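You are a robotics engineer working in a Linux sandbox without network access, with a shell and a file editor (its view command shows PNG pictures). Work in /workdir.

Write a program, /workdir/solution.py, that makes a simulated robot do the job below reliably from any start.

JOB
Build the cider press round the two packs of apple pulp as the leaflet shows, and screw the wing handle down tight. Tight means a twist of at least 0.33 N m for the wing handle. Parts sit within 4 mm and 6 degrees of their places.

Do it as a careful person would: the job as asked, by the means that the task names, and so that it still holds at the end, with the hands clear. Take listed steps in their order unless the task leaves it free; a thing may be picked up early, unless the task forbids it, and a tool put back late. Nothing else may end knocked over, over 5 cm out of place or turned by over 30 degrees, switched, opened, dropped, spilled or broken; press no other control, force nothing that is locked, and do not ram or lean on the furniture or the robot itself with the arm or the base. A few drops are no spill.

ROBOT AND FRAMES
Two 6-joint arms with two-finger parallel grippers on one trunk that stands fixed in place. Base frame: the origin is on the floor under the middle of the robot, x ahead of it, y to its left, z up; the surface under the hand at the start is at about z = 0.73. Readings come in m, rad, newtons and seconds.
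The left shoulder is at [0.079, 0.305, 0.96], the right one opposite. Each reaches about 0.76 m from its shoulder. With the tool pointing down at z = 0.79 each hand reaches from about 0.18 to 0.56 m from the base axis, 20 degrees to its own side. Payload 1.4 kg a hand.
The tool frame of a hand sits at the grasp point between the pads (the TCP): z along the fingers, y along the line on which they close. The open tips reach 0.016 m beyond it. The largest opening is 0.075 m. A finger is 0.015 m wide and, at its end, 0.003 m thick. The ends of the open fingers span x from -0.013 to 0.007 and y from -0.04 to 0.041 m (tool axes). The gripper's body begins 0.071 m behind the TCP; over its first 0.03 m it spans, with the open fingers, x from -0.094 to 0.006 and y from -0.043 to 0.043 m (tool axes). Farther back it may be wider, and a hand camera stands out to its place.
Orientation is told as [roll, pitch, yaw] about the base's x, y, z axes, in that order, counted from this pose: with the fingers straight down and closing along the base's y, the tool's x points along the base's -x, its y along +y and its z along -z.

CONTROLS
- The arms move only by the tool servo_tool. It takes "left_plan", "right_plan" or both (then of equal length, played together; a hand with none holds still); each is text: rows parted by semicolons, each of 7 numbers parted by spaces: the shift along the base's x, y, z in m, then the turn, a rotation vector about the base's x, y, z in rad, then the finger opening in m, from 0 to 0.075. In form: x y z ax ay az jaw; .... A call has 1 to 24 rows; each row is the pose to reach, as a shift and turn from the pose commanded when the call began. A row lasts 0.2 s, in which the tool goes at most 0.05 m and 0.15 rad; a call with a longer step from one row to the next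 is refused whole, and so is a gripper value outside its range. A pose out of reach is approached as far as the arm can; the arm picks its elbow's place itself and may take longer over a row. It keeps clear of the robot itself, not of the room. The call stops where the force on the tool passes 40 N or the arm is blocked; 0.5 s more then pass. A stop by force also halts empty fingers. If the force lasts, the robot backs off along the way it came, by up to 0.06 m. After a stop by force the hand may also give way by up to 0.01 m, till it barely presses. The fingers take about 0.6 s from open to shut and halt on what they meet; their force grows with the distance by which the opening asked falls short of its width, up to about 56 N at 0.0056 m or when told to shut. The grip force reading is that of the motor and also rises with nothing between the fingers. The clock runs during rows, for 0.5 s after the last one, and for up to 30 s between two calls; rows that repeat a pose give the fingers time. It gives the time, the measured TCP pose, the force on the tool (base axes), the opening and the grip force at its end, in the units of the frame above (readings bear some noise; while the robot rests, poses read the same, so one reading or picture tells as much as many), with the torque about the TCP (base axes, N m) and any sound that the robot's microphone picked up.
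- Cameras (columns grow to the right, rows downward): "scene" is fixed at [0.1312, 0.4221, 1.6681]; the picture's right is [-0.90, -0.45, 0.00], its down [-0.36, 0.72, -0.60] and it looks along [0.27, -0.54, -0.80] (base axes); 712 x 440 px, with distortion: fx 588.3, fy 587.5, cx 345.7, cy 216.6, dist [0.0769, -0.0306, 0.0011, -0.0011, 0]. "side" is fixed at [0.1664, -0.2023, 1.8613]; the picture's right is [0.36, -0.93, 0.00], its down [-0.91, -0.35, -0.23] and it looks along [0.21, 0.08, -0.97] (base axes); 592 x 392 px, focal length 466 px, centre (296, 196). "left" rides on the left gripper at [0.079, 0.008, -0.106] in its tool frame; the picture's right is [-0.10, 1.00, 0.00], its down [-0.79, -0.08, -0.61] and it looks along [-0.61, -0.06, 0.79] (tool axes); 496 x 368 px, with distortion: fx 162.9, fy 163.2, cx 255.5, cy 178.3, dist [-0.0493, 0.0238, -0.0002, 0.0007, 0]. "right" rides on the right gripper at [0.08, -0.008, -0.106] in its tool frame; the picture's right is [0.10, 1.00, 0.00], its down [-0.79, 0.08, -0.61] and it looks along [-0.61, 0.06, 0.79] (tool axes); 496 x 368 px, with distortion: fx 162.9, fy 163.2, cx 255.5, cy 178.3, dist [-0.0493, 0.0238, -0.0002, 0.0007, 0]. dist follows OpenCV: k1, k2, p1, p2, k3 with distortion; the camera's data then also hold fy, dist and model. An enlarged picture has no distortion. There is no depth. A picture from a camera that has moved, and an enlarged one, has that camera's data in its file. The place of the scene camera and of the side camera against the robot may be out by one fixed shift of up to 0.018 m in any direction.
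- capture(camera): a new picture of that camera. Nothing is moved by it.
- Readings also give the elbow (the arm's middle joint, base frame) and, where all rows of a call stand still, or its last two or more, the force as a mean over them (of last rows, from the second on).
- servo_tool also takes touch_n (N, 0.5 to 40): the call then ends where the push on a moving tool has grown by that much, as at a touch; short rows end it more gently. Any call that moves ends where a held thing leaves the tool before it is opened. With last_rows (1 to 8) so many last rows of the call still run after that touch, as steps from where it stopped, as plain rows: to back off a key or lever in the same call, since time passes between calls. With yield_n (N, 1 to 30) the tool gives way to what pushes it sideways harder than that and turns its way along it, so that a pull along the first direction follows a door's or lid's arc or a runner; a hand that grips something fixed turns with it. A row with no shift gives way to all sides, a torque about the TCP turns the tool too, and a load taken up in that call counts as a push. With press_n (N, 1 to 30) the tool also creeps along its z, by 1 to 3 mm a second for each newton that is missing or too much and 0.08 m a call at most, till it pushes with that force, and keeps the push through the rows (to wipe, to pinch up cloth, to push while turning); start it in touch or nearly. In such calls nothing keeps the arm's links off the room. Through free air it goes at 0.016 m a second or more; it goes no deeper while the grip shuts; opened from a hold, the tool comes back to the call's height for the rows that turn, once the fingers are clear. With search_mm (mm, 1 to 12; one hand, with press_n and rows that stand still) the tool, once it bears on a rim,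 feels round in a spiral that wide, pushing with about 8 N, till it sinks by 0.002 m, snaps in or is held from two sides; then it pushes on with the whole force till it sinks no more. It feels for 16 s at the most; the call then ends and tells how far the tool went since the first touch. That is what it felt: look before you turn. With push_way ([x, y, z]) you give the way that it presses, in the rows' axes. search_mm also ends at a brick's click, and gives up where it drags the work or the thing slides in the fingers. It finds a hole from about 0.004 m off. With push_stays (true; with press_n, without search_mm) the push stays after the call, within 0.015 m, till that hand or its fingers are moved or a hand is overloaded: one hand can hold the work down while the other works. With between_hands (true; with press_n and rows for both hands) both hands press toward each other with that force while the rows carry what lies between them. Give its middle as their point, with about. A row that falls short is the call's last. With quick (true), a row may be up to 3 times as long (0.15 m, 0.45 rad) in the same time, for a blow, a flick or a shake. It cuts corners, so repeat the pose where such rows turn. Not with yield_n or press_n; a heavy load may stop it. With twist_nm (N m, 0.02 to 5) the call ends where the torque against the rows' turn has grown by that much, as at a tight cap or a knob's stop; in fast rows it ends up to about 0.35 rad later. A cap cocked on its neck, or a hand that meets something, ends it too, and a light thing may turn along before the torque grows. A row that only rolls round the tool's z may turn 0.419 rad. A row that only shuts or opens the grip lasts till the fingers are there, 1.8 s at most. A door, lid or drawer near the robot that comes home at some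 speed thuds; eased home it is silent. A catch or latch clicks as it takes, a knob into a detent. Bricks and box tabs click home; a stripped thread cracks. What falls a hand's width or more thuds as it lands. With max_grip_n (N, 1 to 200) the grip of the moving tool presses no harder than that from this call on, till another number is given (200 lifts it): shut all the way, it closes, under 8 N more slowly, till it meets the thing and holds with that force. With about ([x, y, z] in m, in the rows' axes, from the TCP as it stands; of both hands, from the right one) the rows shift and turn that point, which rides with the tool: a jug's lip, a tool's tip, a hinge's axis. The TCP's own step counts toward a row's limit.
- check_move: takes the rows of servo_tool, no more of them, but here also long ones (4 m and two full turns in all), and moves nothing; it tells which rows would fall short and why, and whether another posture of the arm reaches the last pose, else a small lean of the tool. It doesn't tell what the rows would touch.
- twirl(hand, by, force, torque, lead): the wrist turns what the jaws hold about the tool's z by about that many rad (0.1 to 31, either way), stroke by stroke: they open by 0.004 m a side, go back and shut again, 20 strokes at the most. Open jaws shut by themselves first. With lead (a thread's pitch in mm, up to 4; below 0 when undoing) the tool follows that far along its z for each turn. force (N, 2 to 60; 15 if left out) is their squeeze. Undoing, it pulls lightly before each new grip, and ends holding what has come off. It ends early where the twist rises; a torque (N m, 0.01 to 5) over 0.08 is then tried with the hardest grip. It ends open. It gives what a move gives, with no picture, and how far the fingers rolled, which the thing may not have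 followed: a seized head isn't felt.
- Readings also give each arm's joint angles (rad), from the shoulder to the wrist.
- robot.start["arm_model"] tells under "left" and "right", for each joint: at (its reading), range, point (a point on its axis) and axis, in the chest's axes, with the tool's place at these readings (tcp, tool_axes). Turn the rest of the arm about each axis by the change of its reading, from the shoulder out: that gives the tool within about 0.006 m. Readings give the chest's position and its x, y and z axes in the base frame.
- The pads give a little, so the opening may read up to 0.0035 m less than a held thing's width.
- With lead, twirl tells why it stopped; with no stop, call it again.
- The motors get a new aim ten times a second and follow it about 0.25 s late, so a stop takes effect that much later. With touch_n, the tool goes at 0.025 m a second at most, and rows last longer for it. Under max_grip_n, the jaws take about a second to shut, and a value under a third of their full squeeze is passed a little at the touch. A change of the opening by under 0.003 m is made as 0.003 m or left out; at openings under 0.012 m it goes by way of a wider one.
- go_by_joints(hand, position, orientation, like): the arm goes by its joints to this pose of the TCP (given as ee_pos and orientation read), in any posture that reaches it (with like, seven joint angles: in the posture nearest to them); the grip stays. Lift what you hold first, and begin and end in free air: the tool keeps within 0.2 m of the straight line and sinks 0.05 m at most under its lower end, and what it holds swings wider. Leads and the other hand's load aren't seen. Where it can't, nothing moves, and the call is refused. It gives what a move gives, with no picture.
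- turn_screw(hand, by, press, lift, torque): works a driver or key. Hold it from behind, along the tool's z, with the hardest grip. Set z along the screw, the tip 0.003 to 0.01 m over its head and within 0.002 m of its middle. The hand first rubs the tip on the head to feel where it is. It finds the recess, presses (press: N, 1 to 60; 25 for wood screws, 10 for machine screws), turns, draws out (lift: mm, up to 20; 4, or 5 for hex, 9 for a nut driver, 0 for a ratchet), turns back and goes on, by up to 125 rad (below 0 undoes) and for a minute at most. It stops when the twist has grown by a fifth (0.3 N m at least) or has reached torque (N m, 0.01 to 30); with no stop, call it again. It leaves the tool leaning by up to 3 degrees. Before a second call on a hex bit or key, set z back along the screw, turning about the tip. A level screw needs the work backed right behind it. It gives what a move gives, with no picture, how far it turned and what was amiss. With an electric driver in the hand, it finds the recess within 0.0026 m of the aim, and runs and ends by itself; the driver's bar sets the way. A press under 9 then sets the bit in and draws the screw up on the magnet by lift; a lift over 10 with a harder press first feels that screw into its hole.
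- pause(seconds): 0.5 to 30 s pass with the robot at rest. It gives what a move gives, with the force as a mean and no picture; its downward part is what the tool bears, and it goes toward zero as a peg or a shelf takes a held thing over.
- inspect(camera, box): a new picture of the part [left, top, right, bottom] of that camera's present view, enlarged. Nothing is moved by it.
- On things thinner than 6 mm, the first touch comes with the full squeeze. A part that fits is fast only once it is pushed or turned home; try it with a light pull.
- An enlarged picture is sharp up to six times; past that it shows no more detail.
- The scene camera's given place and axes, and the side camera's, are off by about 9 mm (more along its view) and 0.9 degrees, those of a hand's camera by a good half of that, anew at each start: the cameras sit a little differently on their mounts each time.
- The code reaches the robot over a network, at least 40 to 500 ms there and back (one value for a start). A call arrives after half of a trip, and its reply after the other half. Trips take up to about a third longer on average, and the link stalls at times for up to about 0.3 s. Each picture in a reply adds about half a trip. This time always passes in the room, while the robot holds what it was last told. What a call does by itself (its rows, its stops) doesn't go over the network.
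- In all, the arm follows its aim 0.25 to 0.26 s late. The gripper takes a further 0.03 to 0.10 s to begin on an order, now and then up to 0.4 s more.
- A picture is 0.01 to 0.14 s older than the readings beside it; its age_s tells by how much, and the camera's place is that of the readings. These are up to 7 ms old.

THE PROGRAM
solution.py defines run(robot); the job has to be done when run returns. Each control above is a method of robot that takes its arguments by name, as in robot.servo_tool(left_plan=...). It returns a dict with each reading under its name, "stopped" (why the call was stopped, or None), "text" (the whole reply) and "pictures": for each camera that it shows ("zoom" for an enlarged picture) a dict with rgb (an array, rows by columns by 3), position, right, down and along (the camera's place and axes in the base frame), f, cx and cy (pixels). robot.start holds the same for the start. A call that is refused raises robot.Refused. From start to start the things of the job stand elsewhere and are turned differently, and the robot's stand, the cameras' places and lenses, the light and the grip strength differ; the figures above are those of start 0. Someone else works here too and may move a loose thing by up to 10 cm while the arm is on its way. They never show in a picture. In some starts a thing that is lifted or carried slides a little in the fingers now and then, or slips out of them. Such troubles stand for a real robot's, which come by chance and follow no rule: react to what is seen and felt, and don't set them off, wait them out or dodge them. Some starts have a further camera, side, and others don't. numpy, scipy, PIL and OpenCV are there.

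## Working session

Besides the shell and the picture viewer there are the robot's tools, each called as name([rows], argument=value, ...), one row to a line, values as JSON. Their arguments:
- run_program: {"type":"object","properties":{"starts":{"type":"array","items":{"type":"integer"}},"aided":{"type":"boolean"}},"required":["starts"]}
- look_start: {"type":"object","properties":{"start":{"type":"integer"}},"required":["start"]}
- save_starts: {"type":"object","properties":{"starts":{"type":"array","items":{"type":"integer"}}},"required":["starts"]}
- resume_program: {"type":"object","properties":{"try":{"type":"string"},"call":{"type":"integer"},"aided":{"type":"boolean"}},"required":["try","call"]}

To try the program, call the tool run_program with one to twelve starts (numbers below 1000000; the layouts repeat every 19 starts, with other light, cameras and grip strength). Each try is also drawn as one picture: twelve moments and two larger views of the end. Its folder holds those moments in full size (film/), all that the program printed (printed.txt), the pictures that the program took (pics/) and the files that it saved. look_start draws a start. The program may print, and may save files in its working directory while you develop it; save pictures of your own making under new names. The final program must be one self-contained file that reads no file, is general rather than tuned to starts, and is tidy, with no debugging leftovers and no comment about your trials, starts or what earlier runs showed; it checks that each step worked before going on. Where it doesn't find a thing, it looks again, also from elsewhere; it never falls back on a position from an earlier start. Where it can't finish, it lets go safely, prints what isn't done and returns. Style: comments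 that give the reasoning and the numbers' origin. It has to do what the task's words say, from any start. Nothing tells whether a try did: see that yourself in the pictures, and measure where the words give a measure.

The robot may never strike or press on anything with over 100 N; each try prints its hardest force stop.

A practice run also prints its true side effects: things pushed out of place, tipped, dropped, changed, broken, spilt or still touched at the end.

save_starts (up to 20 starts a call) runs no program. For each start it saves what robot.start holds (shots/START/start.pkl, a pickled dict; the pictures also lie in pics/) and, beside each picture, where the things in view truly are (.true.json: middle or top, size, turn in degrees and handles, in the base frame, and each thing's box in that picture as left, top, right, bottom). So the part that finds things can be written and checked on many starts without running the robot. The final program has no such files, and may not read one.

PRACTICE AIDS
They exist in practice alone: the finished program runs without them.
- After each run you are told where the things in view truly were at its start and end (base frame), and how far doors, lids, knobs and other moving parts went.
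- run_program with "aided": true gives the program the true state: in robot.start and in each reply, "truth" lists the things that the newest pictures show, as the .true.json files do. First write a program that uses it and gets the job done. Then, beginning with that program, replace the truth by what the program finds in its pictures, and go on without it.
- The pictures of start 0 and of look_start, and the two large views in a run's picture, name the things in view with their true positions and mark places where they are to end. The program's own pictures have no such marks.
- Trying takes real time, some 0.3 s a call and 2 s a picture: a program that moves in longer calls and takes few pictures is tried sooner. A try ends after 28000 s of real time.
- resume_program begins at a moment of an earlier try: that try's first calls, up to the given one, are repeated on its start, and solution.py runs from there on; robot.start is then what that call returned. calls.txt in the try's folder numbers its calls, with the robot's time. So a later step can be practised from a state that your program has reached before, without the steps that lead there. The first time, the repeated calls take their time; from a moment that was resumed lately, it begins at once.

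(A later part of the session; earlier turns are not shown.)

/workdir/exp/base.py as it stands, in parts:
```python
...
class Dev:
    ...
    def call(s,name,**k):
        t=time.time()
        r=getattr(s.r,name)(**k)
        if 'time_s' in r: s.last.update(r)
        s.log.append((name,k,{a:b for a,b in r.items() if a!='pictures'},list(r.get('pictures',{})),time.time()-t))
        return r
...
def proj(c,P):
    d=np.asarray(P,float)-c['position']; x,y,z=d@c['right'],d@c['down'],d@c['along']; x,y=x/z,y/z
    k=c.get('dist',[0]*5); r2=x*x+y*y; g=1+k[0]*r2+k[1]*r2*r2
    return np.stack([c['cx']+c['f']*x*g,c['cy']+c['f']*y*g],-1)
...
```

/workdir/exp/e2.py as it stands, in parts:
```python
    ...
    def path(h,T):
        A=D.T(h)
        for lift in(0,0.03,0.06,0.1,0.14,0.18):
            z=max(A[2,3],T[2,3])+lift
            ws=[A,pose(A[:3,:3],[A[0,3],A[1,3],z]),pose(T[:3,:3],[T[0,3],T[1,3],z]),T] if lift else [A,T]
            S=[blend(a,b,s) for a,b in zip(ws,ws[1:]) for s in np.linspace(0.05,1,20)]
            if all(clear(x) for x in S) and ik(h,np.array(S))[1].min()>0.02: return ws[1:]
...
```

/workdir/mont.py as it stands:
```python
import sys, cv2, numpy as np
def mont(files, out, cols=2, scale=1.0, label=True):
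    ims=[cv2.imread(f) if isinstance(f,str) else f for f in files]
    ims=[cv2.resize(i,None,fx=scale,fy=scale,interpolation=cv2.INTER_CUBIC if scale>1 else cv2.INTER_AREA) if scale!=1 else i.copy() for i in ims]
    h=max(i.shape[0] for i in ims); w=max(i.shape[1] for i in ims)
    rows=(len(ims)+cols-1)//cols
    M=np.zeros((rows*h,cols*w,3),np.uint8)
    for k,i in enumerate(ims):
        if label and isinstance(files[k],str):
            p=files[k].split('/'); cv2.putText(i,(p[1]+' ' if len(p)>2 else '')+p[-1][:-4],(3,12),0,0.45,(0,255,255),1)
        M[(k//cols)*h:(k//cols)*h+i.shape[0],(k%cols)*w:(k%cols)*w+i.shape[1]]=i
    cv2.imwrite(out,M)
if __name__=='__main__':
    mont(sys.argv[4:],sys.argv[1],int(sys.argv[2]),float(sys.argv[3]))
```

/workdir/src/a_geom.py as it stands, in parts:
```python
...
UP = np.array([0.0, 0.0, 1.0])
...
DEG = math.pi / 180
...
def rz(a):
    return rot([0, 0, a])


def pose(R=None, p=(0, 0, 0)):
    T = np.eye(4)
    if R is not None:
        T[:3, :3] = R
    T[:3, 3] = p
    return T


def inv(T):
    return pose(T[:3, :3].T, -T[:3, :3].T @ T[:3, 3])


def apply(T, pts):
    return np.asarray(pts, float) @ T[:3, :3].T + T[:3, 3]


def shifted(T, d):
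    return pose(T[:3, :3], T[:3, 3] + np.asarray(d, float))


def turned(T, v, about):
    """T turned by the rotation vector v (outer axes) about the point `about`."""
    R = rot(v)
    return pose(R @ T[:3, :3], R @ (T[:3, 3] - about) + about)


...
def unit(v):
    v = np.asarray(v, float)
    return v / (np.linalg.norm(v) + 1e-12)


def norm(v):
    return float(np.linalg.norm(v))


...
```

View /tmp/a.png

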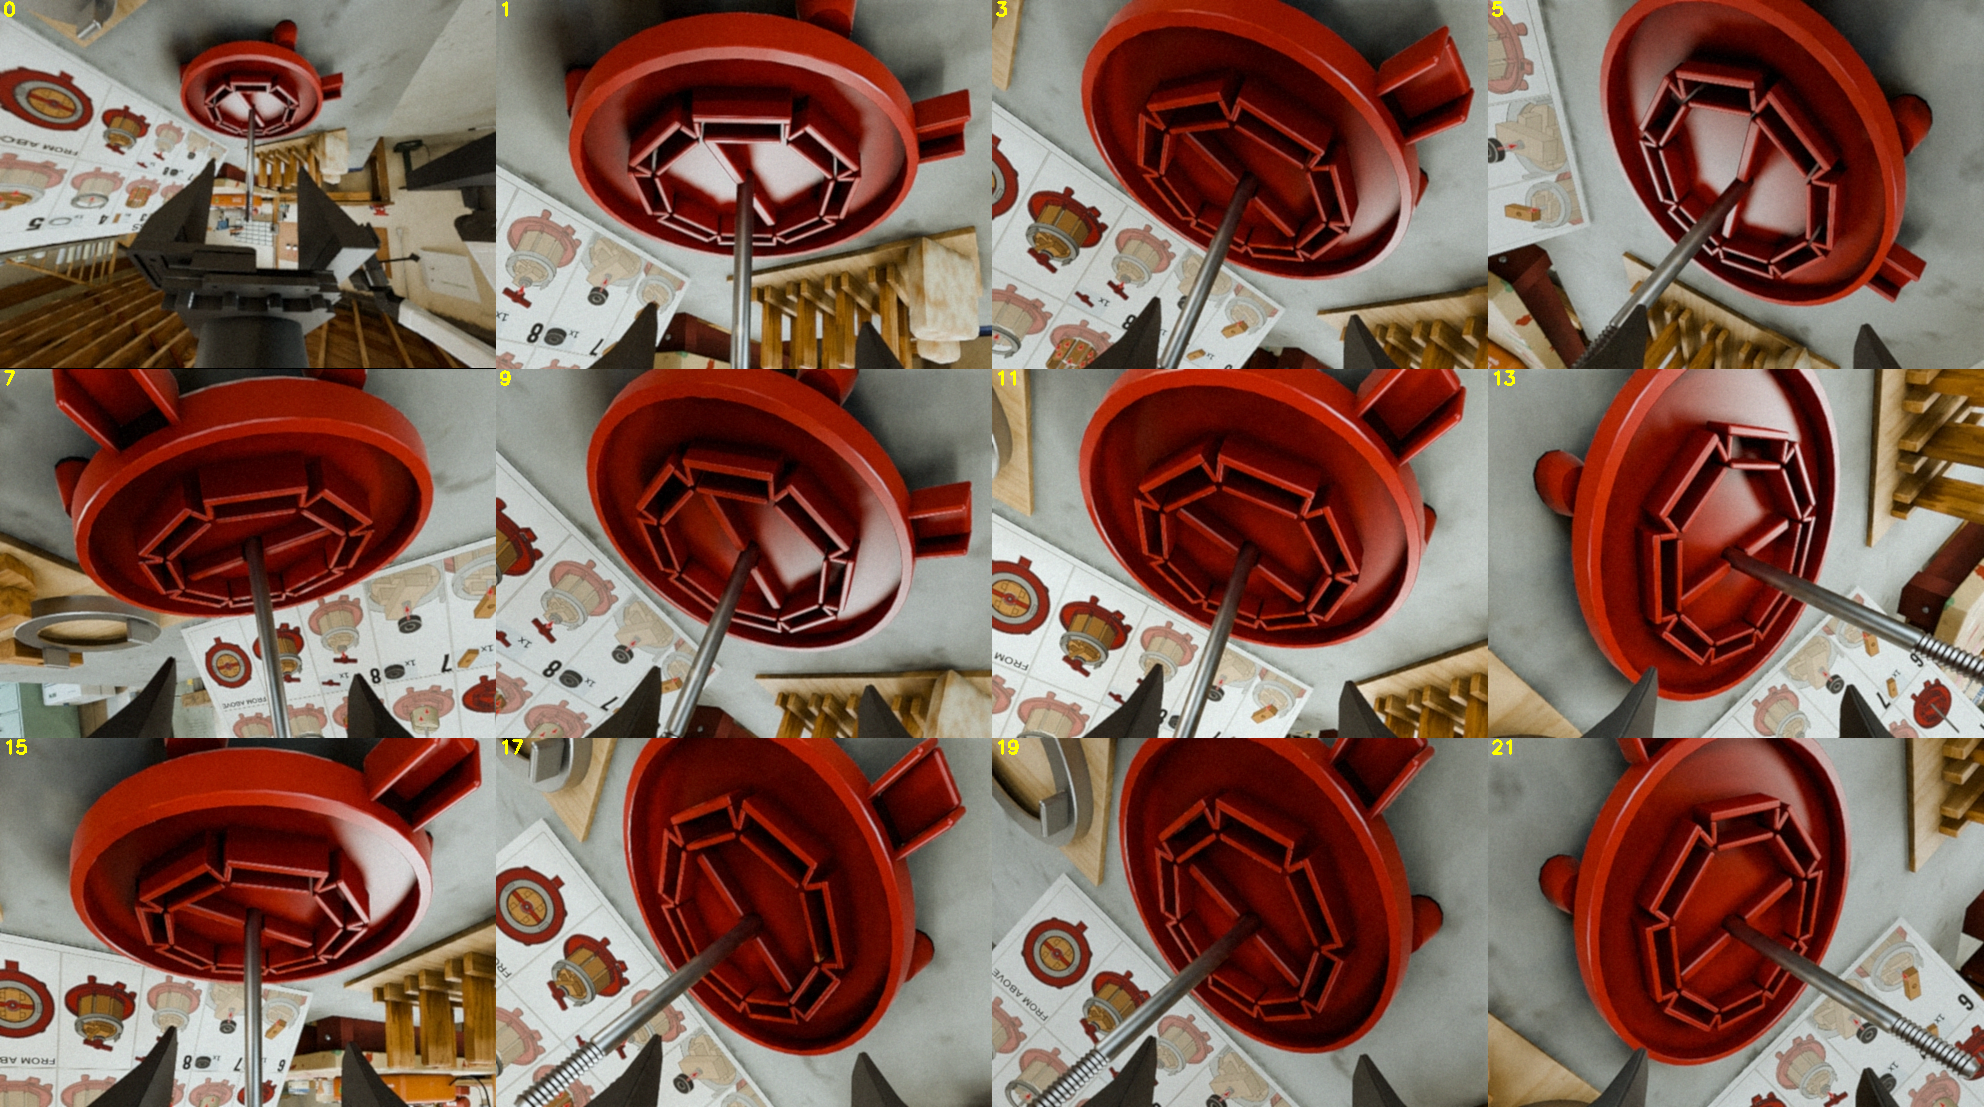

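View /tmp/b.png

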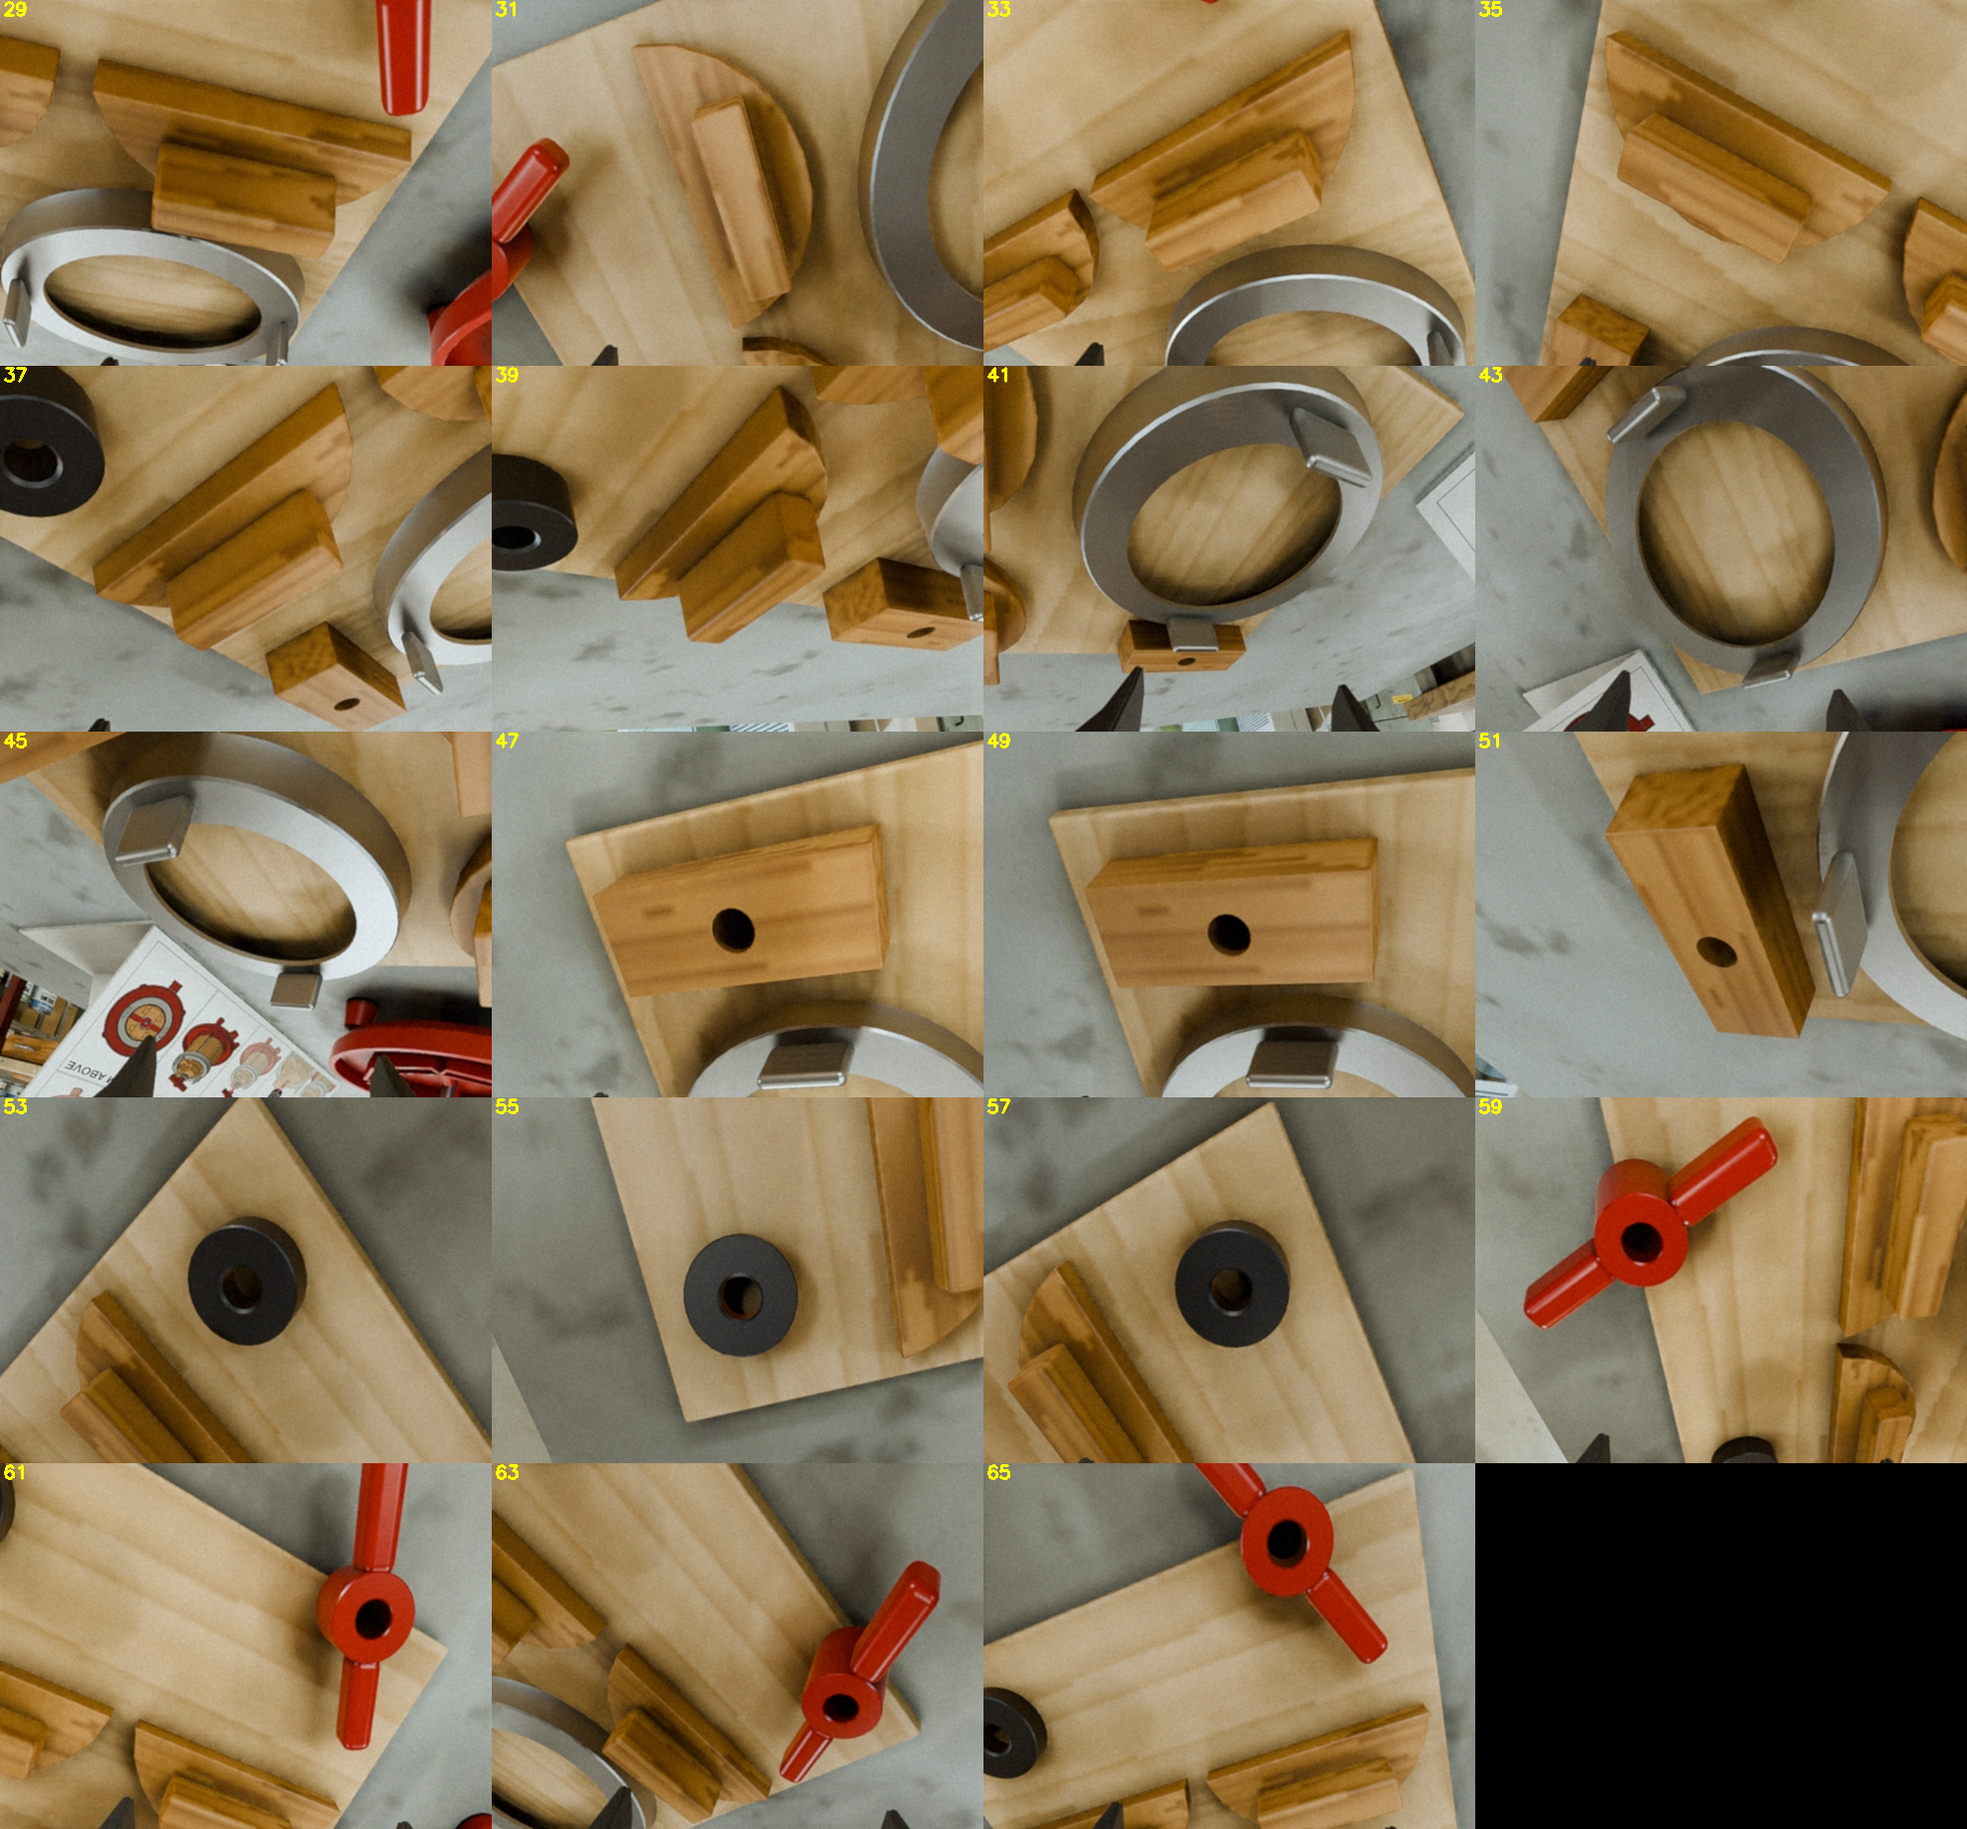

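```bash
cd /workdir
cat > src/c_shape.py <<'EOF'


# -------------------------------------------------------------------- shapes
class Convex:
    """The points with normals @ x <= offsets, and within `radius` of an upright axis if given."""

    def __init__(self, normals, offsets, radius=None, centre=(0, 0)):
        self.normals, self.offsets = np.array(normals, float), np.array(offsets, float)
        self.radius, self.centre = radius, np.array(centre, float)

    def span(self, origin, rays):
        """Where the rays origin + t * rays go in and come out."""
        along = rays @ self.normals.T
        along = np.where(np.abs(along) < 1e-12, 1e-12, along)
        t = (self.offsets - self.normals @ origin) / along
        enter, leave = np.where(along < 0, t, -1e9).max(1), np.where(along > 0, t, 1e9).min(1)
        if self.radius:
            o, d = origin[:2] - self.centre, rays[:, :2]
            a, b = (d * d).sum(1) + 1e-15, d @ o
            root = np.sqrt(np.maximum(b * b - a * (o @ o - self.radius ** 2), 0))
            enter, leave = np.maximum(enter, (-b - root) / a), np.minimum(leave, (-b + root) / a)
        return enter, leave

    def distance(self, pts):
        """Signed distance of points, a lower bound near the corners."""
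        d = (pts @ self.normals.T - self.offsets).max(-1)
        if self.radius:
            d = np.maximum(d, np.linalg.norm(pts[..., :2] - self.centre, axis=-1) - self.radius)
        return d


def slab(z0, z1, radius=None, centre=(0, 0)):
    return Convex([-UP, UP], [-z0, z1], radius, centre)


def oblong(x0, x1, y0, y1, yaw=0.0):
    return np.array([[x0, y0], [x1, y0], [x1, y1], [x0, y1]]) @ rz(yaw)[:2, :2].T


class Shape:
    """A part as solids (each less an optional hollow) and as samples of its edges.

    An edge sample is a row of: point, tangent, the normals of its two faces,
    the radius to which the edge is rounded, and a number that its edge shares.
    """

    def __init__(self, step=0.002):
        self.step = step
        self.solids, self.barrels, self.edges = [], [], np.zeros((0, 14))

    def add_edge(self, pts, tangent, n1, n2, bevel):
        rows = np.zeros((len(pts), 14))
        rows[:, 0:3], rows[:, 3:6], rows[:, 6:9], rows[:, 9:12] = pts, tangent, n1, n2
        rows[:, 12], rows[:, 13] = bevel, len(self.edges)
        self.edges = np.vstack([self.edges, rows])

    def line(self, a, b, n1, n2, bevel=0.0):
        a, b = np.array(a, float), np.array(b, float)
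        n = max(1, int(norm(b - a) / self.step + 0.137))
        self.add_edge(a + np.outer((np.arange(n) + 0.5) / n, b - a), unit(b - a), n1, n2, bevel)

    def arc(self, radius, z, face, side=1, bevel=0.0, centre=(0, 0), ends=(-math.pi, math.pi)):
        n = max(16, int(radius * (ends[1] - ends[0]) / self.step + 0.137))
        a = ends[0] + (ends[1] - ends[0]) * (np.arange(n) + 0.5) / n
        out = np.c_[np.cos(a), np.sin(a), np.zeros(n)]
        self.add_edge(radius * out + [*centre, z], np.cross(UP, out), side * out, face * UP, bevel)

    def walls(self, outline, z0, z1, bevel=0.0, side=1, edges="tbv"):
        """Top, bottom and vertical edges of an upright prism; returns the prism."""
        pts = np.c_[outline, np.zeros(len(outline))]
        normals = [unit(np.cross(b - a, UP)) for a, b in zip(pts, np.roll(pts, -1, 0))]
        for k, (a, b) in enumerate(zip(pts, np.roll(pts, -1, 0))):
            n, before = side * normals[k], side * normals[k - 1]
            if "t" in edges:
                self.line(a + z1 * UP, b + z1 * UP, n, UP, bevel)
            if "b" in edges:
                self.line(a + z0 * UP, b + z0 * UP, n, -UP, bevel)
            if "v" in edges:
                self.line(a + z0 * UP, a + z1 * UP, n, before, bevel)
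        return Convex(normals + [-UP, UP], [n @ a for n, a in zip(normals, pts)] + [-z0, z1])

    def prism(self, outline, z0, z1, bevel=0.0, edges="tbv", hollow=None):
        self.solids.append((self.walls(outline, z0, z1, bevel, 1, edges), hollow))

    def bore(self, radius, z0, z1, bevel=0.0, edges="tb"):
        for key, z, face in (("t", z1, 1), ("b", z0, -1)):
            if key in edges:
                self.arc(radius, z, face, -1, bevel)
        return slab(z0 - 1e-4, z1 + 1e-4, radius)

    def cylinder(self, radius, z0, z1, bevel=0.0, edges="tbv", hollow=None, centre=(0, 0)):
        for key, z, face in (("t", z1, 1), ("b", z0, -1)):
            if key in edges:
                self.arc(radius, z, face, 1, bevel, centre)
        if "v" in edges:
            self.barrels.append((radius, z0 + bevel, z1 - bevel, centre, None))
        self.solids.append((slab(z0, z1, radius, centre), hollow))

    def segment(self, radius, flat, z0, z1, bevel=0.0):
        """The part of an upright cylinder beyond x = flat."""
        half, end, back = math.sqrt(radius ** 2 - flat ** 2), math.acos(flat / radius), np.array([-1.0, 0, 0])
        for z, face in ((z1, 1), (z0, -1)):
            self.arc(radius, z, face, 1, bevel, ends=(-end, end))
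            self.line([flat, -half, z], [flat, half, z], back, face * UP, bevel)
        for y in (-half, half):
            self.line([flat, y, z0], [flat, y, z1], back, unit([flat, y, 0]), bevel)
        self.barrels.append((radius, z0 + bevel, z1 - bevel, (0, 0), flat))
        self.solids.append((Convex([-UP, UP, back], [-z0, z1, -flat], radius), None))

    def outline(self, eye):
        """The edge samples that face the eye: points, tangents, edge numbers and which are contours."""
        e = self.edges
        ray = e[:, :3] - eye
        front1, front2 = (ray * e[:, 6:9]).sum(1) < 0, (ray * e[:, 9:12]).sum(1) < 0
        contour = front1 != front2
        # A rounded edge shows its contour, or its highlight, a little inside the sharp corner.
        middle = e[:, 6:9] + e[:, 9:12]
        out = np.where(contour[:, None], np.cross(ray, e[:, 3:6]), middle)
        out *= (np.where((out * middle).sum(1) < 0, -1, 1) / (np.linalg.norm(out, axis=1) + 1e-12))[:, None]
        inset = middle / np.maximum(1 + (e[:, 6:9] * e[:, 9:12]).sum(1), 0.3)[:, None]
        seen = front1 | front2
        parts = [np.c_[e[:, :3] + e[:, 12:13] * (out - inset), e[:, 3:6], e[:, 13], contour][seen]]
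        for k, (radius, z0, z1, centre, flat) in enumerate(self.barrels):
            to_eye = eye[:2] - centre
            n = max(1, int((z1 - z0) / self.step + 0.137))
            for side in (-1, 1):
                a = math.atan2(to_eye[1], to_eye[0]) + side * math.acos(min(1, radius / (norm(to_eye) + 1e-9)))
                x, y = centre[0] + radius * math.cos(a), centre[1] + radius * math.sin(a)
                if flat is None or x > flat:
                    rows = np.tile([x, y, 0, 0, 0, 1, -2 - 2 * k - (side > 0), 1.0], (n, 1))
                    rows[:, 2] = z0 + (z1 - z0) * (np.arange(n) + 0.5) / n
                    parts.append(rows)
        rows = np.vstack(parts)
        return rows[:, :3], rows[:, 3:6], rows[:, 6], rows[:, 7] > 0

    def depth(self, origin, rays, graze=0.0):
        """First t at which each ray is inside the part for longer than `graze`."""
        first = np.full(len(rays), 1e9)
        for solid, hollow in self.solids:
            enter, leave = solid.span(origin, rays)
            enter = np.maximum(enter, 0)
            if hollow is not None:
                h0, h1 = hollow.span(origin, rays)
                enter = np.where((h0 <= enter + graze) & (h1 > enter), h1, enter)
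            first = np.where(leave - enter > graze, np.minimum(first, enter), first)
        return first

    def distance(self, pts):
        d = np.full(pts.shape[:-1], 1e9)
        for solid, hollow in self.solids:
            ds = solid.distance(pts)
            d = np.minimum(d, ds if hollow is None else np.maximum(ds, -hollow.distance(pts)))
        return d
EOF
cat > src/d_view.py <<'EOF'


# ------------------------------------------------------------------ pictures
class View:
    """One picture with its lens, and the edge measures taken from it."""

    def __init__(self, picture):
        self.rgb = np.ascontiguousarray(picture["rgb"])
        self.height, self.width = self.rgb.shape[:2]
        self.focal = np.array([picture["f"], picture.get("fy", picture["f"])], float)
        self.centre = np.array([picture["cx"], picture["cy"]], float)
        self.dist = np.array(picture.get("dist", np.zeros(5)), float)
        u, _, vt = np.linalg.svd(np.c_[picture["right"], picture["down"], picture["along"]])
        self.given = pose(u @ vt, picture["position"])
        # Brightness and two colour differences, the latter stressed: shading and
        # wood grain change mostly the brightness.
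        c = self.rgb.astype(np.float32)
        c = np.log(cv2.GaussianBlur(c, (0, 0), 0.7) + 25)
        r, g, b = c[..., 0], c[..., 1], c[..., 2]
        self.colour = np.dstack([(r + g + b) / 3, 1.2 * (r - g), 1.2 * (g - b)])
        self.fields = {}

    def project(self, pts):
        """Pixels of points given in the camera's frame."""
        z = np.maximum(pts[..., 2], 1e-3)
        x, y = np.clip(pts[..., 0] / z, -4, 4), np.clip(pts[..., 1] / z, -4, 4)
        if self.dist.any():
            k1, k2, p1, p2, k3 = self.dist
            r2 = x * x + y * y
            tame = np.minimum(r2, 1.2 * ((self.centre / self.focal) ** 2).sum())
            g = 1 + tame * (k1 + tame * (k2 + tame * k3))
            x, y = x * g + 2 * p1 * x * y + p2 * (r2 + 2 * x * x), y * g + p1 * (r2 + 2 * y * y) + 2 * p2 * x * y
        return np.stack([x, y], -1) * self.focal + self.centre - 0.5

    def rays(self, pixels):
        """Directions in the camera's frame (z = 1) of pixels."""
        K = np.array([[self.focal[0], 0, self.centre[0] - 0.5], [0, self.focal[1], self.centre[1] - 0.5], [0, 0, 1]])
        xy = cv2.undistortPoints(np.asarray(pixels, float).reshape(-1, 1, 2), K, self.dist).reshape(-1, 2)
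        return np.c_[xy, np.ones(len(xy))]

    def inside(self, px, margin=3):
        return ((px[..., 0] > margin) & (px[..., 0] < self.width - 1 - margin)
                & (px[..., 1] > margin) & (px[..., 1] < self.height - 1 - margin))

    def field(self, blur):
        """Edge direction as a doubled-angle vector, near 1 long on clear edges; clutter averages out."""
        if blur not in self.fields:
            if blur:
                self.fields[blur] = cv2.GaussianBlur(self.field(0), (0, 0), blur) * math.sqrt(1 + blur ** 2 / 2)
            else:
                gx, gy = (cv2.Sobel(self.colour, cv2.CV_32F, *d, scale=1 / 8) for d in ((1, 0), (0, 1)))
                xx, xy, yy = (gx * gx).sum(2), (gx * gy).sum(2), (gy * gy).sum(2)
                level = xx + yy + 1.5 * cv2.GaussianBlur(xx + yy, (0, 0), 3) + 0.015 ** 2
                self.fields[0] = np.dstack([xx - yy, 2 * xy]) / level[..., None]
        return self.fields[blur]

    def edge_score(self, px, normals, blur):
        """How well the picture's edges at px[hypothesis, sample] run along the model's."""
        px = px.astype(np.float32)
        out = []
        for k in range(0, len(px), 20000):
            out.append(cv2.remap(self.field(blur), px[k:k + 20000], None, cv2.INTER_LINEAR))
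        f = np.concatenate(out)
        nx, ny = normals[..., 0], normals[..., 1]
        return f[..., 0] * (nx * nx - ny * ny) + f[..., 1] * 2 * nx * ny

    def edges_near(self, px, normals, reach):
        """Offsets (px) and strengths (0..1) of the picture's edges along each normal."""
        steps = np.arange(-reach - 2, reach + 3, dtype=np.float32)
        line = px[:, None] + steps[None, :, None] * normals[:, None]
        tangent = (normals[:, ::-1] * [-1, 1])[:, None]
        profile = sum(cv2.remap(self.colour, (line + t * tangent).astype(np.float32), None, cv2.INTER_LINEAR,
                                borderMode=cv2.BORDER_REPLICATE) for t in (-3, -1.5, 0, 1.5, 3)) / 5
        slope = np.linalg.norm(profile[:, 2:] - profile[:, :-2], axis=2) / 2
        before, here, after = slope[:, :-2], slope[:, 1:-1], slope[:, 2:]
        peak = (here > before) & (here >= after)
        offset = steps[2:-2] + np.clip(0.5 * (after - before) / (2 * here - before - after + 1e-9), -0.5, 0.5)
        return offset, peak * here ** 2 / (here ** 2 + 0.025 ** 2 + 0.15 * slope.max(1, keepdims=True) ** 2)
EOF
cat > devlib.py <<'EOF'
import pickle,glob,json,sys,os
for _f in ('a_geom','b_kin','c_shape','d_view'): exec(compile(open(f'/workdir/src/{_f}.py').read(),_f,'exec'))
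from mont import mont
np.set_printoptions(precision=4,suppress=True,linewidth=170)
def loadpics(run):
    log,pics=pickle.load(open(glob.glob(f'/workdir/runs/{run}*/log.pkl')[0],'rb'))
    for p in pics: p['rgb']=cv2.imdecode(p['png'],1)
    return log,pics
def samples(v,shape,T,occ=(),idx=None):
    """T: part in camera frame"""
    eye=inv(T)[:3,3]; P,Dn,ids,cont=shape.outline(eye)
    Pc=apply(T,P); px=v.project(Pc); t=v.project(Pc+1e-4*Dn@T[:3,:3].T)-px; L=np.linalg.norm(t,axis=1)
    n=(t/(L[:,None]+1e-12))[:,::-1]*[-1,1]
    if idx is None:
        dist=np.linalg.norm(Pc,axis=1)
        ok=v.inside(px)&(Pc[:,2]>0.02)&(L>0.25e-4*v.focal[0]/Pc[:,2])
        for sh,To in [(shape,T)]+list(occ):
            Ti=inv(To); ok&=sh.depth(Ti[:3,3],(Pc/dist[:,None])@Ti[:3,:3].T,0.0006)>dist-0.0012
        idx=np.nonzero(ok)[0]
    return Pc[idx],px[idx],n[idx],idx
def jac(v,Pc,c):
    px=v.project(Pc); J=[]
    for k in range(6):
        e=np.eye(3)[k%3]*1e-6
        J.append((v.project(Pc+(e if k<3 else np.cross(e,Pc-c)))-px)/1e-6)
    return np.stack(J,-1)
def bump(T,d,c): return shifted(turned(T,d[3:],c),d[:3])
def match(v,px,n,sig):
    off,s=v.edges_near(px,n,int(2.5*sig+2)); w=s*np.exp(-0.5*(off/sig)**2); k=w.argmax(1); r=np.arange(len(px))
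    return off[r,k],w[r,k]
def refine(v,shape,T,sigs=(6,4,3,2,1.5,1.2,1.2),occ=(),prior=(0.02,0.2)):
    for sig in sigs:
        Pc,px,n,_=samples(v,shape,T,occ)
        if len(px)<10: return T,0
        c=Pc.mean(0); J=np.einsum('nij,ni->nj',jac(v,Pc,c),n); r,w=match(v,px,n,sig)
        T=bump(T,np.linalg.solve(J.T@(J*w[:,None])/sig**2+np.diag(np.repeat(prior,3)**-2.),J.T@(w*r)/sig**2),c)
    return T,w.mean()
def search(v,shape,T,sp=0.006,sr=0.05,occ=(),seed=0,N=4000):
    rng=np.random.default_rng(seed)
    Pc,px,n,_=samples(v,shape,T,occ)
    if len(px)<20: return T,0
    k=rng.permutation(len(px))[:250]; Pc,px,n=Pc[k],px[k],n[k]
    c=np.array([0,0,0.1]); J=jac(v,Pc,c); S=np.repeat([sp,sr],3); H=rng.normal(size=(N,6))*S
    for blur,keep,shr in((8,60,0.3),(5,40,0.15),(3,20,0.08),(2,4,0)):
        sc=v.edge_score(px+np.einsum('nij,hj->hni',J,H),n,blur).mean(1); H=H[np.argsort(-sc)[:keep]]
        if shr: H=np.vstack([H,np.repeat(H,40,0)+rng.normal(size=(keep*40,6))*S*shr])
    return max((refine(v,shape,bump(T,h,c),(4,3,2,1.5,1.2,1.2),occ) for h in H),key=lambda a:a[1])
def draw(v,items,scale=1.0,label='',occ=()):
    im=cv2.resize(v.rgb[:,:,::-1],None,fx=scale,fy=scale,interpolation=cv2.INTER_CUBIC)
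    for k,(sh,T) in enumerate(items):
        Pc,px,n,_=samples(v,sh,T,[x for j,x in enumerate(items) if j!=k]+list(occ))
        for p in (px+.5)*scale-.5: cv2.circle(im,(int(round(p[0]*16)),int(round(p[1]*16))),8,(0,255,0),-1,cv2.LINE_AA,4)
    cv2.putText(im,label,(3,15),0,0.6,(0,255,255),2); return im
def fitparams(build,par,free,obs,sigs,verbose=True,occ=None):
    """obs: list of [view,T]; joint fit of params and poses"""
    for sig in sigs:
        sh=build(par); shd=[build({**par,k:par[k]+1e-7}) for k in free]
        A=np.eye(len(free))/0.01**2; b=np.zeros(len(free)); keep=[]; ws=[]
        for i,(v,T) in enumerate(obs):
            Pc,px,n,idx=samples(v,sh,T,occ[i] if occ else ()); c=Pc.mean(0); J=np.einsum('nij,ni->nj',jac(v,Pc,c),n); r,w=match(v,px,n,sig); ws.append(w.mean())
            K=np.stack([((samples(v,s2,T,idx=idx)[1]-px)*n).sum(1)/1e-7 for s2 in shd],1); K[np.abs(K)>2e4]=0
            Hi=np.linalg.inv(J.T@(J*w[:,None])+np.diag(np.repeat([0.02,0.2],3)**-2.)); JK=J.T@(K*w[:,None]); Jr=J.T@(w*r)
            A+=K.T@(K*w[:,None])-JK.T@Hi@JK; b+=K.T@(w*r)-JK.T@Hi@Jr; keep.append((Hi,JK,Jr,c))
        d=np.linalg.solve(A,b)
        for k,x in zip(free,d): par[k]+=x
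        for o,(Hi,JK,Jr,c) in zip(obs,keep): o[1]=bump(o[1],Hi@(Jr-JK@d),c)
    if verbose: print('w',np.round(ws,2)); print({k:round(par[k]*1000,2) for k in free})
EOF
cat > /tmp/p1.py <<'EOF'
import sys; sys.path.insert(0,'/workdir')
from devlib import *
def pan(p):
    s=Shape(0.003)
    s.arc(p['ri'],p['zr'],1,-1,0.001)
    s.cylinder(p['ro'],p['zb'],p['zr'],0.001,hollow=slab(p['zf'],1,p['ri']))
    s.cylinder(p['rs'],p['zf'],p['zt'],0.003,edges='tv')
    for k in range(8):
        a=(k+.5)*np.pi/4
        h=s.walls(oblong(p['i0'],p['i1'],-p['iw'],p['iw'],a),p['zf'],p['zs']+1e-5,0,-1,'t')
        s.prism(oblong(p['o0'],p['o1'],-p['ow'],p['ow'],a),p['zf'],p['zs'],0,'t',h)
    return s
par=dict(ri=.102,ro=.107,zr=.045,zb=.024,zf=.03,rs=.006,zt=.215,i0=.0515,i1=.0635,iw=.022,o0=.0495,o1=.0655,ow=.024,zs=.046)
if __name__=='__main__':
    log,pics=loadpics('005')
    Tp=pose(rz(-5*DEG),[0.5085,-0.133,0.73]); ims=[]; obs=[]
    for i,p in enumerate(pics):
        if p['tag']=='pan' and p['box']:
            v=View(p); T,w=search(v,pan(par),inv(v.given)@Tp); obs.append([v,T]); print(i,round(w,2),end='; ')
    fitparams(pan,par,[k for k in par if k not in('ro','zt','zf')],obs,[4,4,3,3,3,2,2,2,1.5,1.5])
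    mont([draw(v,[(pan(par),T)],1.25) for v,T in obs[:22:4]],'/tmp/a.png',3)
    pickle.dump((par,[o[1] for o in obs]),open('/tmp/pan.pkl','wb'))
EOF
time python3 /tmp/p1.py
```

```text
1 0.35; 3 0.43; 5 0.36; 7 0.45; 9 0.35; 11 0.39; 13 0.41; 15 0.41; 17 0.43; 19 0.45; 21 0.44; 23 0.41; 25 0.45; 27 0.37; 89 0.43; 91 0.45; 93 0.4; 95 0.45; 97 0.45; 99 0.42; 101 0.42; 103 0.39; w [0.67 0.58 0.59 0.73 0.68 0.69 0.58 0.69 0.74 0.6  0.58 0.56 0.58 0.53 0.75 0.74 0.74 0.71 0.73 0.75 0.73 0.59]
{'ri': np.float64(101.01), 'zr': np.float64(43.14), 'zb': np.float64(26.54), 'rs': np.float64(5.79), 'i0': np.float64(52.74), 'i1': np.float64(67.43), 'iw': np.float64(21.5), 'o0': np.float64(52.72), 'o1': np.float64(67.44), 'ow': np.float64(23.08), 'zs': np.float64(45.27)}
real	0m11.287s
user	0m10.505s
sys	0m0.719s
```

View /tmp/a.png

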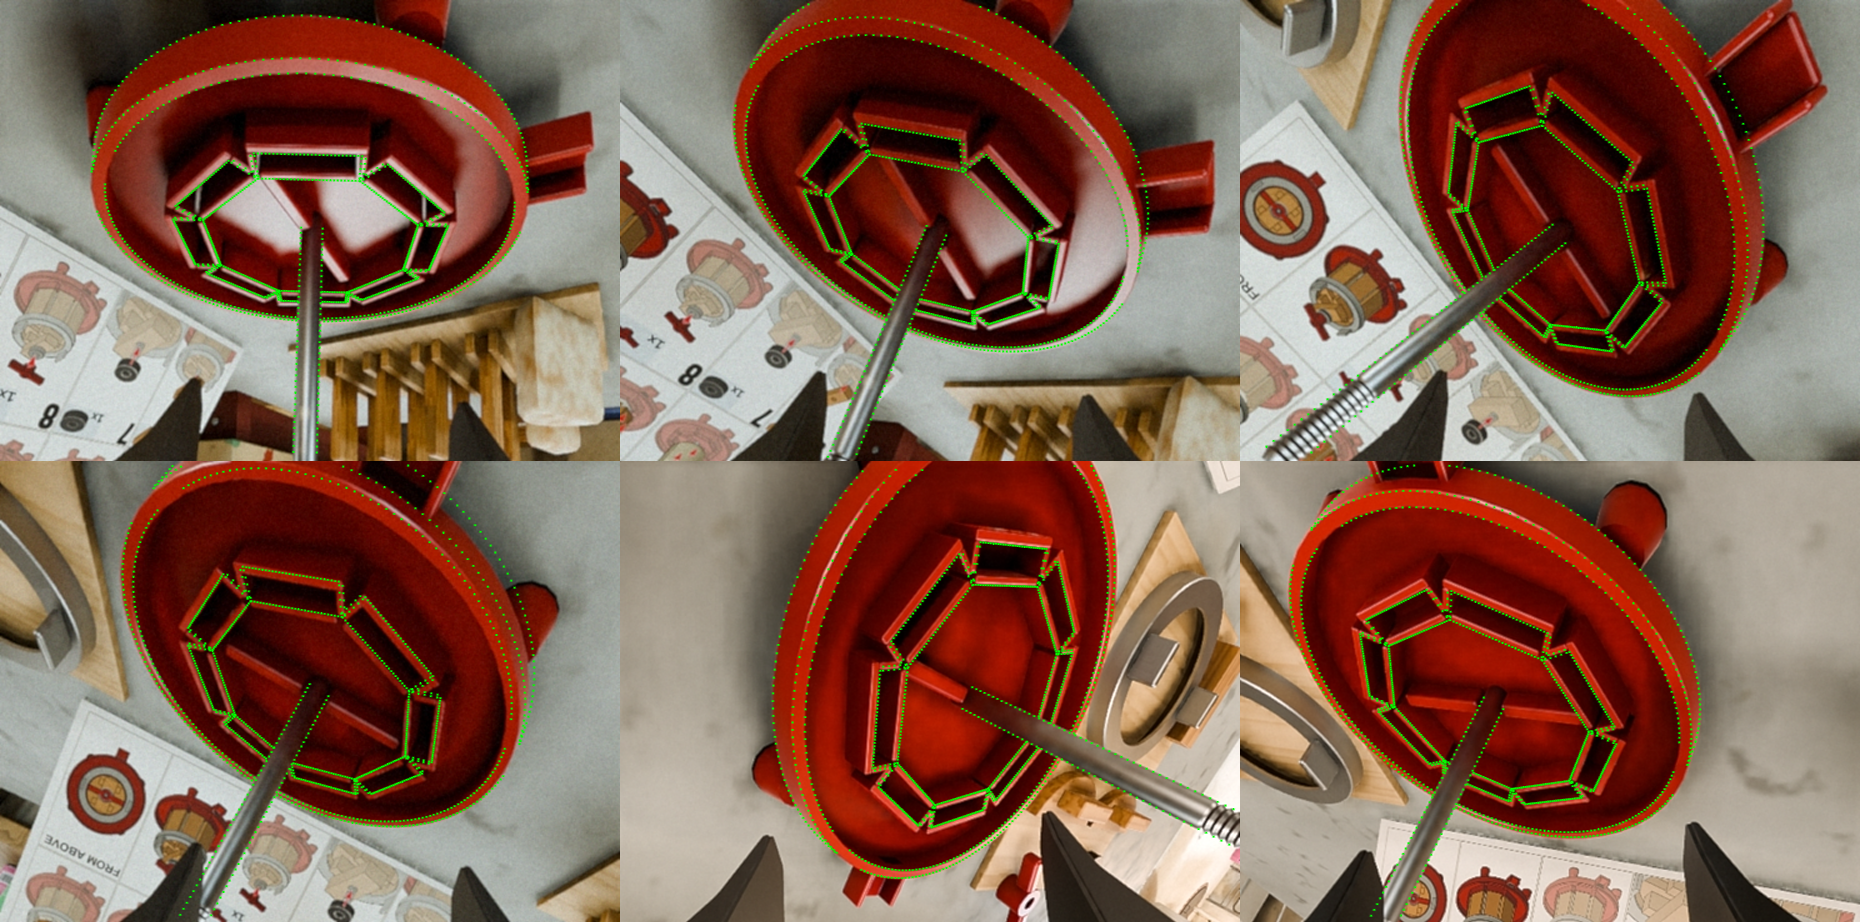

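```bash
cd /workdir; cat >> devlib.py <<'EOF'
def rectify(v,T,o,a,b,ext,res=0.0002,grid=0.01):
    """T part in camera; plane o+s*a+t*b; ext=(s0,s1,t0,t1); t upward in picture"""
    s=np.arange(ext[0],ext[1],res); t=np.arange(ext[3],ext[2],-res); S,Tt=np.meshgrid(s,t)
    P=np.array(o)+S[...,None]*np.array(a)+Tt[...,None]*np.array(b)
    im=cv2.remap(v.rgb[:,:,::-1].copy(),v.project(apply(T,P)).astype(np.float32),None,cv2.INTER_CUBIC)
    im=(255*(im/255.)**0.7).astype(np.uint8); ov=im.copy()
    for g in np.arange(np.ceil(ext[0]/grid),ext[1]/grid):
        x=int(round((g*grid-ext[0])/res)); cv2.line(ov,(x,0),(x,9999),(255,255,0),1); cv2.putText(im,'%d'%round(g*grid*1000),(x+1,10),0,0.35,(255,255,255))
    for g in np.arange(np.ceil(ext[2]/grid),ext[3]/grid):
        y=int(round((ext[3]-g*grid)/res)); cv2.line(ov,(0,y),(9999,y),(255,255,0),1); cv2.putText(im,'%d'%round(g*grid*1000),(1,y-1),0,0.35,(255,255,255))
    return cv2.addWeighted(im,0.7,ov,0.3,0)
EOF
cat > /tmp/p2.py <<'EOF'
exec(open('/tmp/p1.py').read().split('if __name__')[0])
par,Ts=pickle.load(open('/tmp/pan.pkl','rb'))
log,pics=loadpics('005'); vs=[View(p) for p in pics if p['tag']=='pan' and p['box']]
ims=[rectify(vs[i],Ts[i],[0,0,0.045],[1,0,0],[0,1,0],(-.14,.12,-.12,.12),0.0003) for i in (15,16)]
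mont(ims,'/tmp/a.png',2)
EOF
python3 /tmp/p2.py
```

```text
(no output)
```

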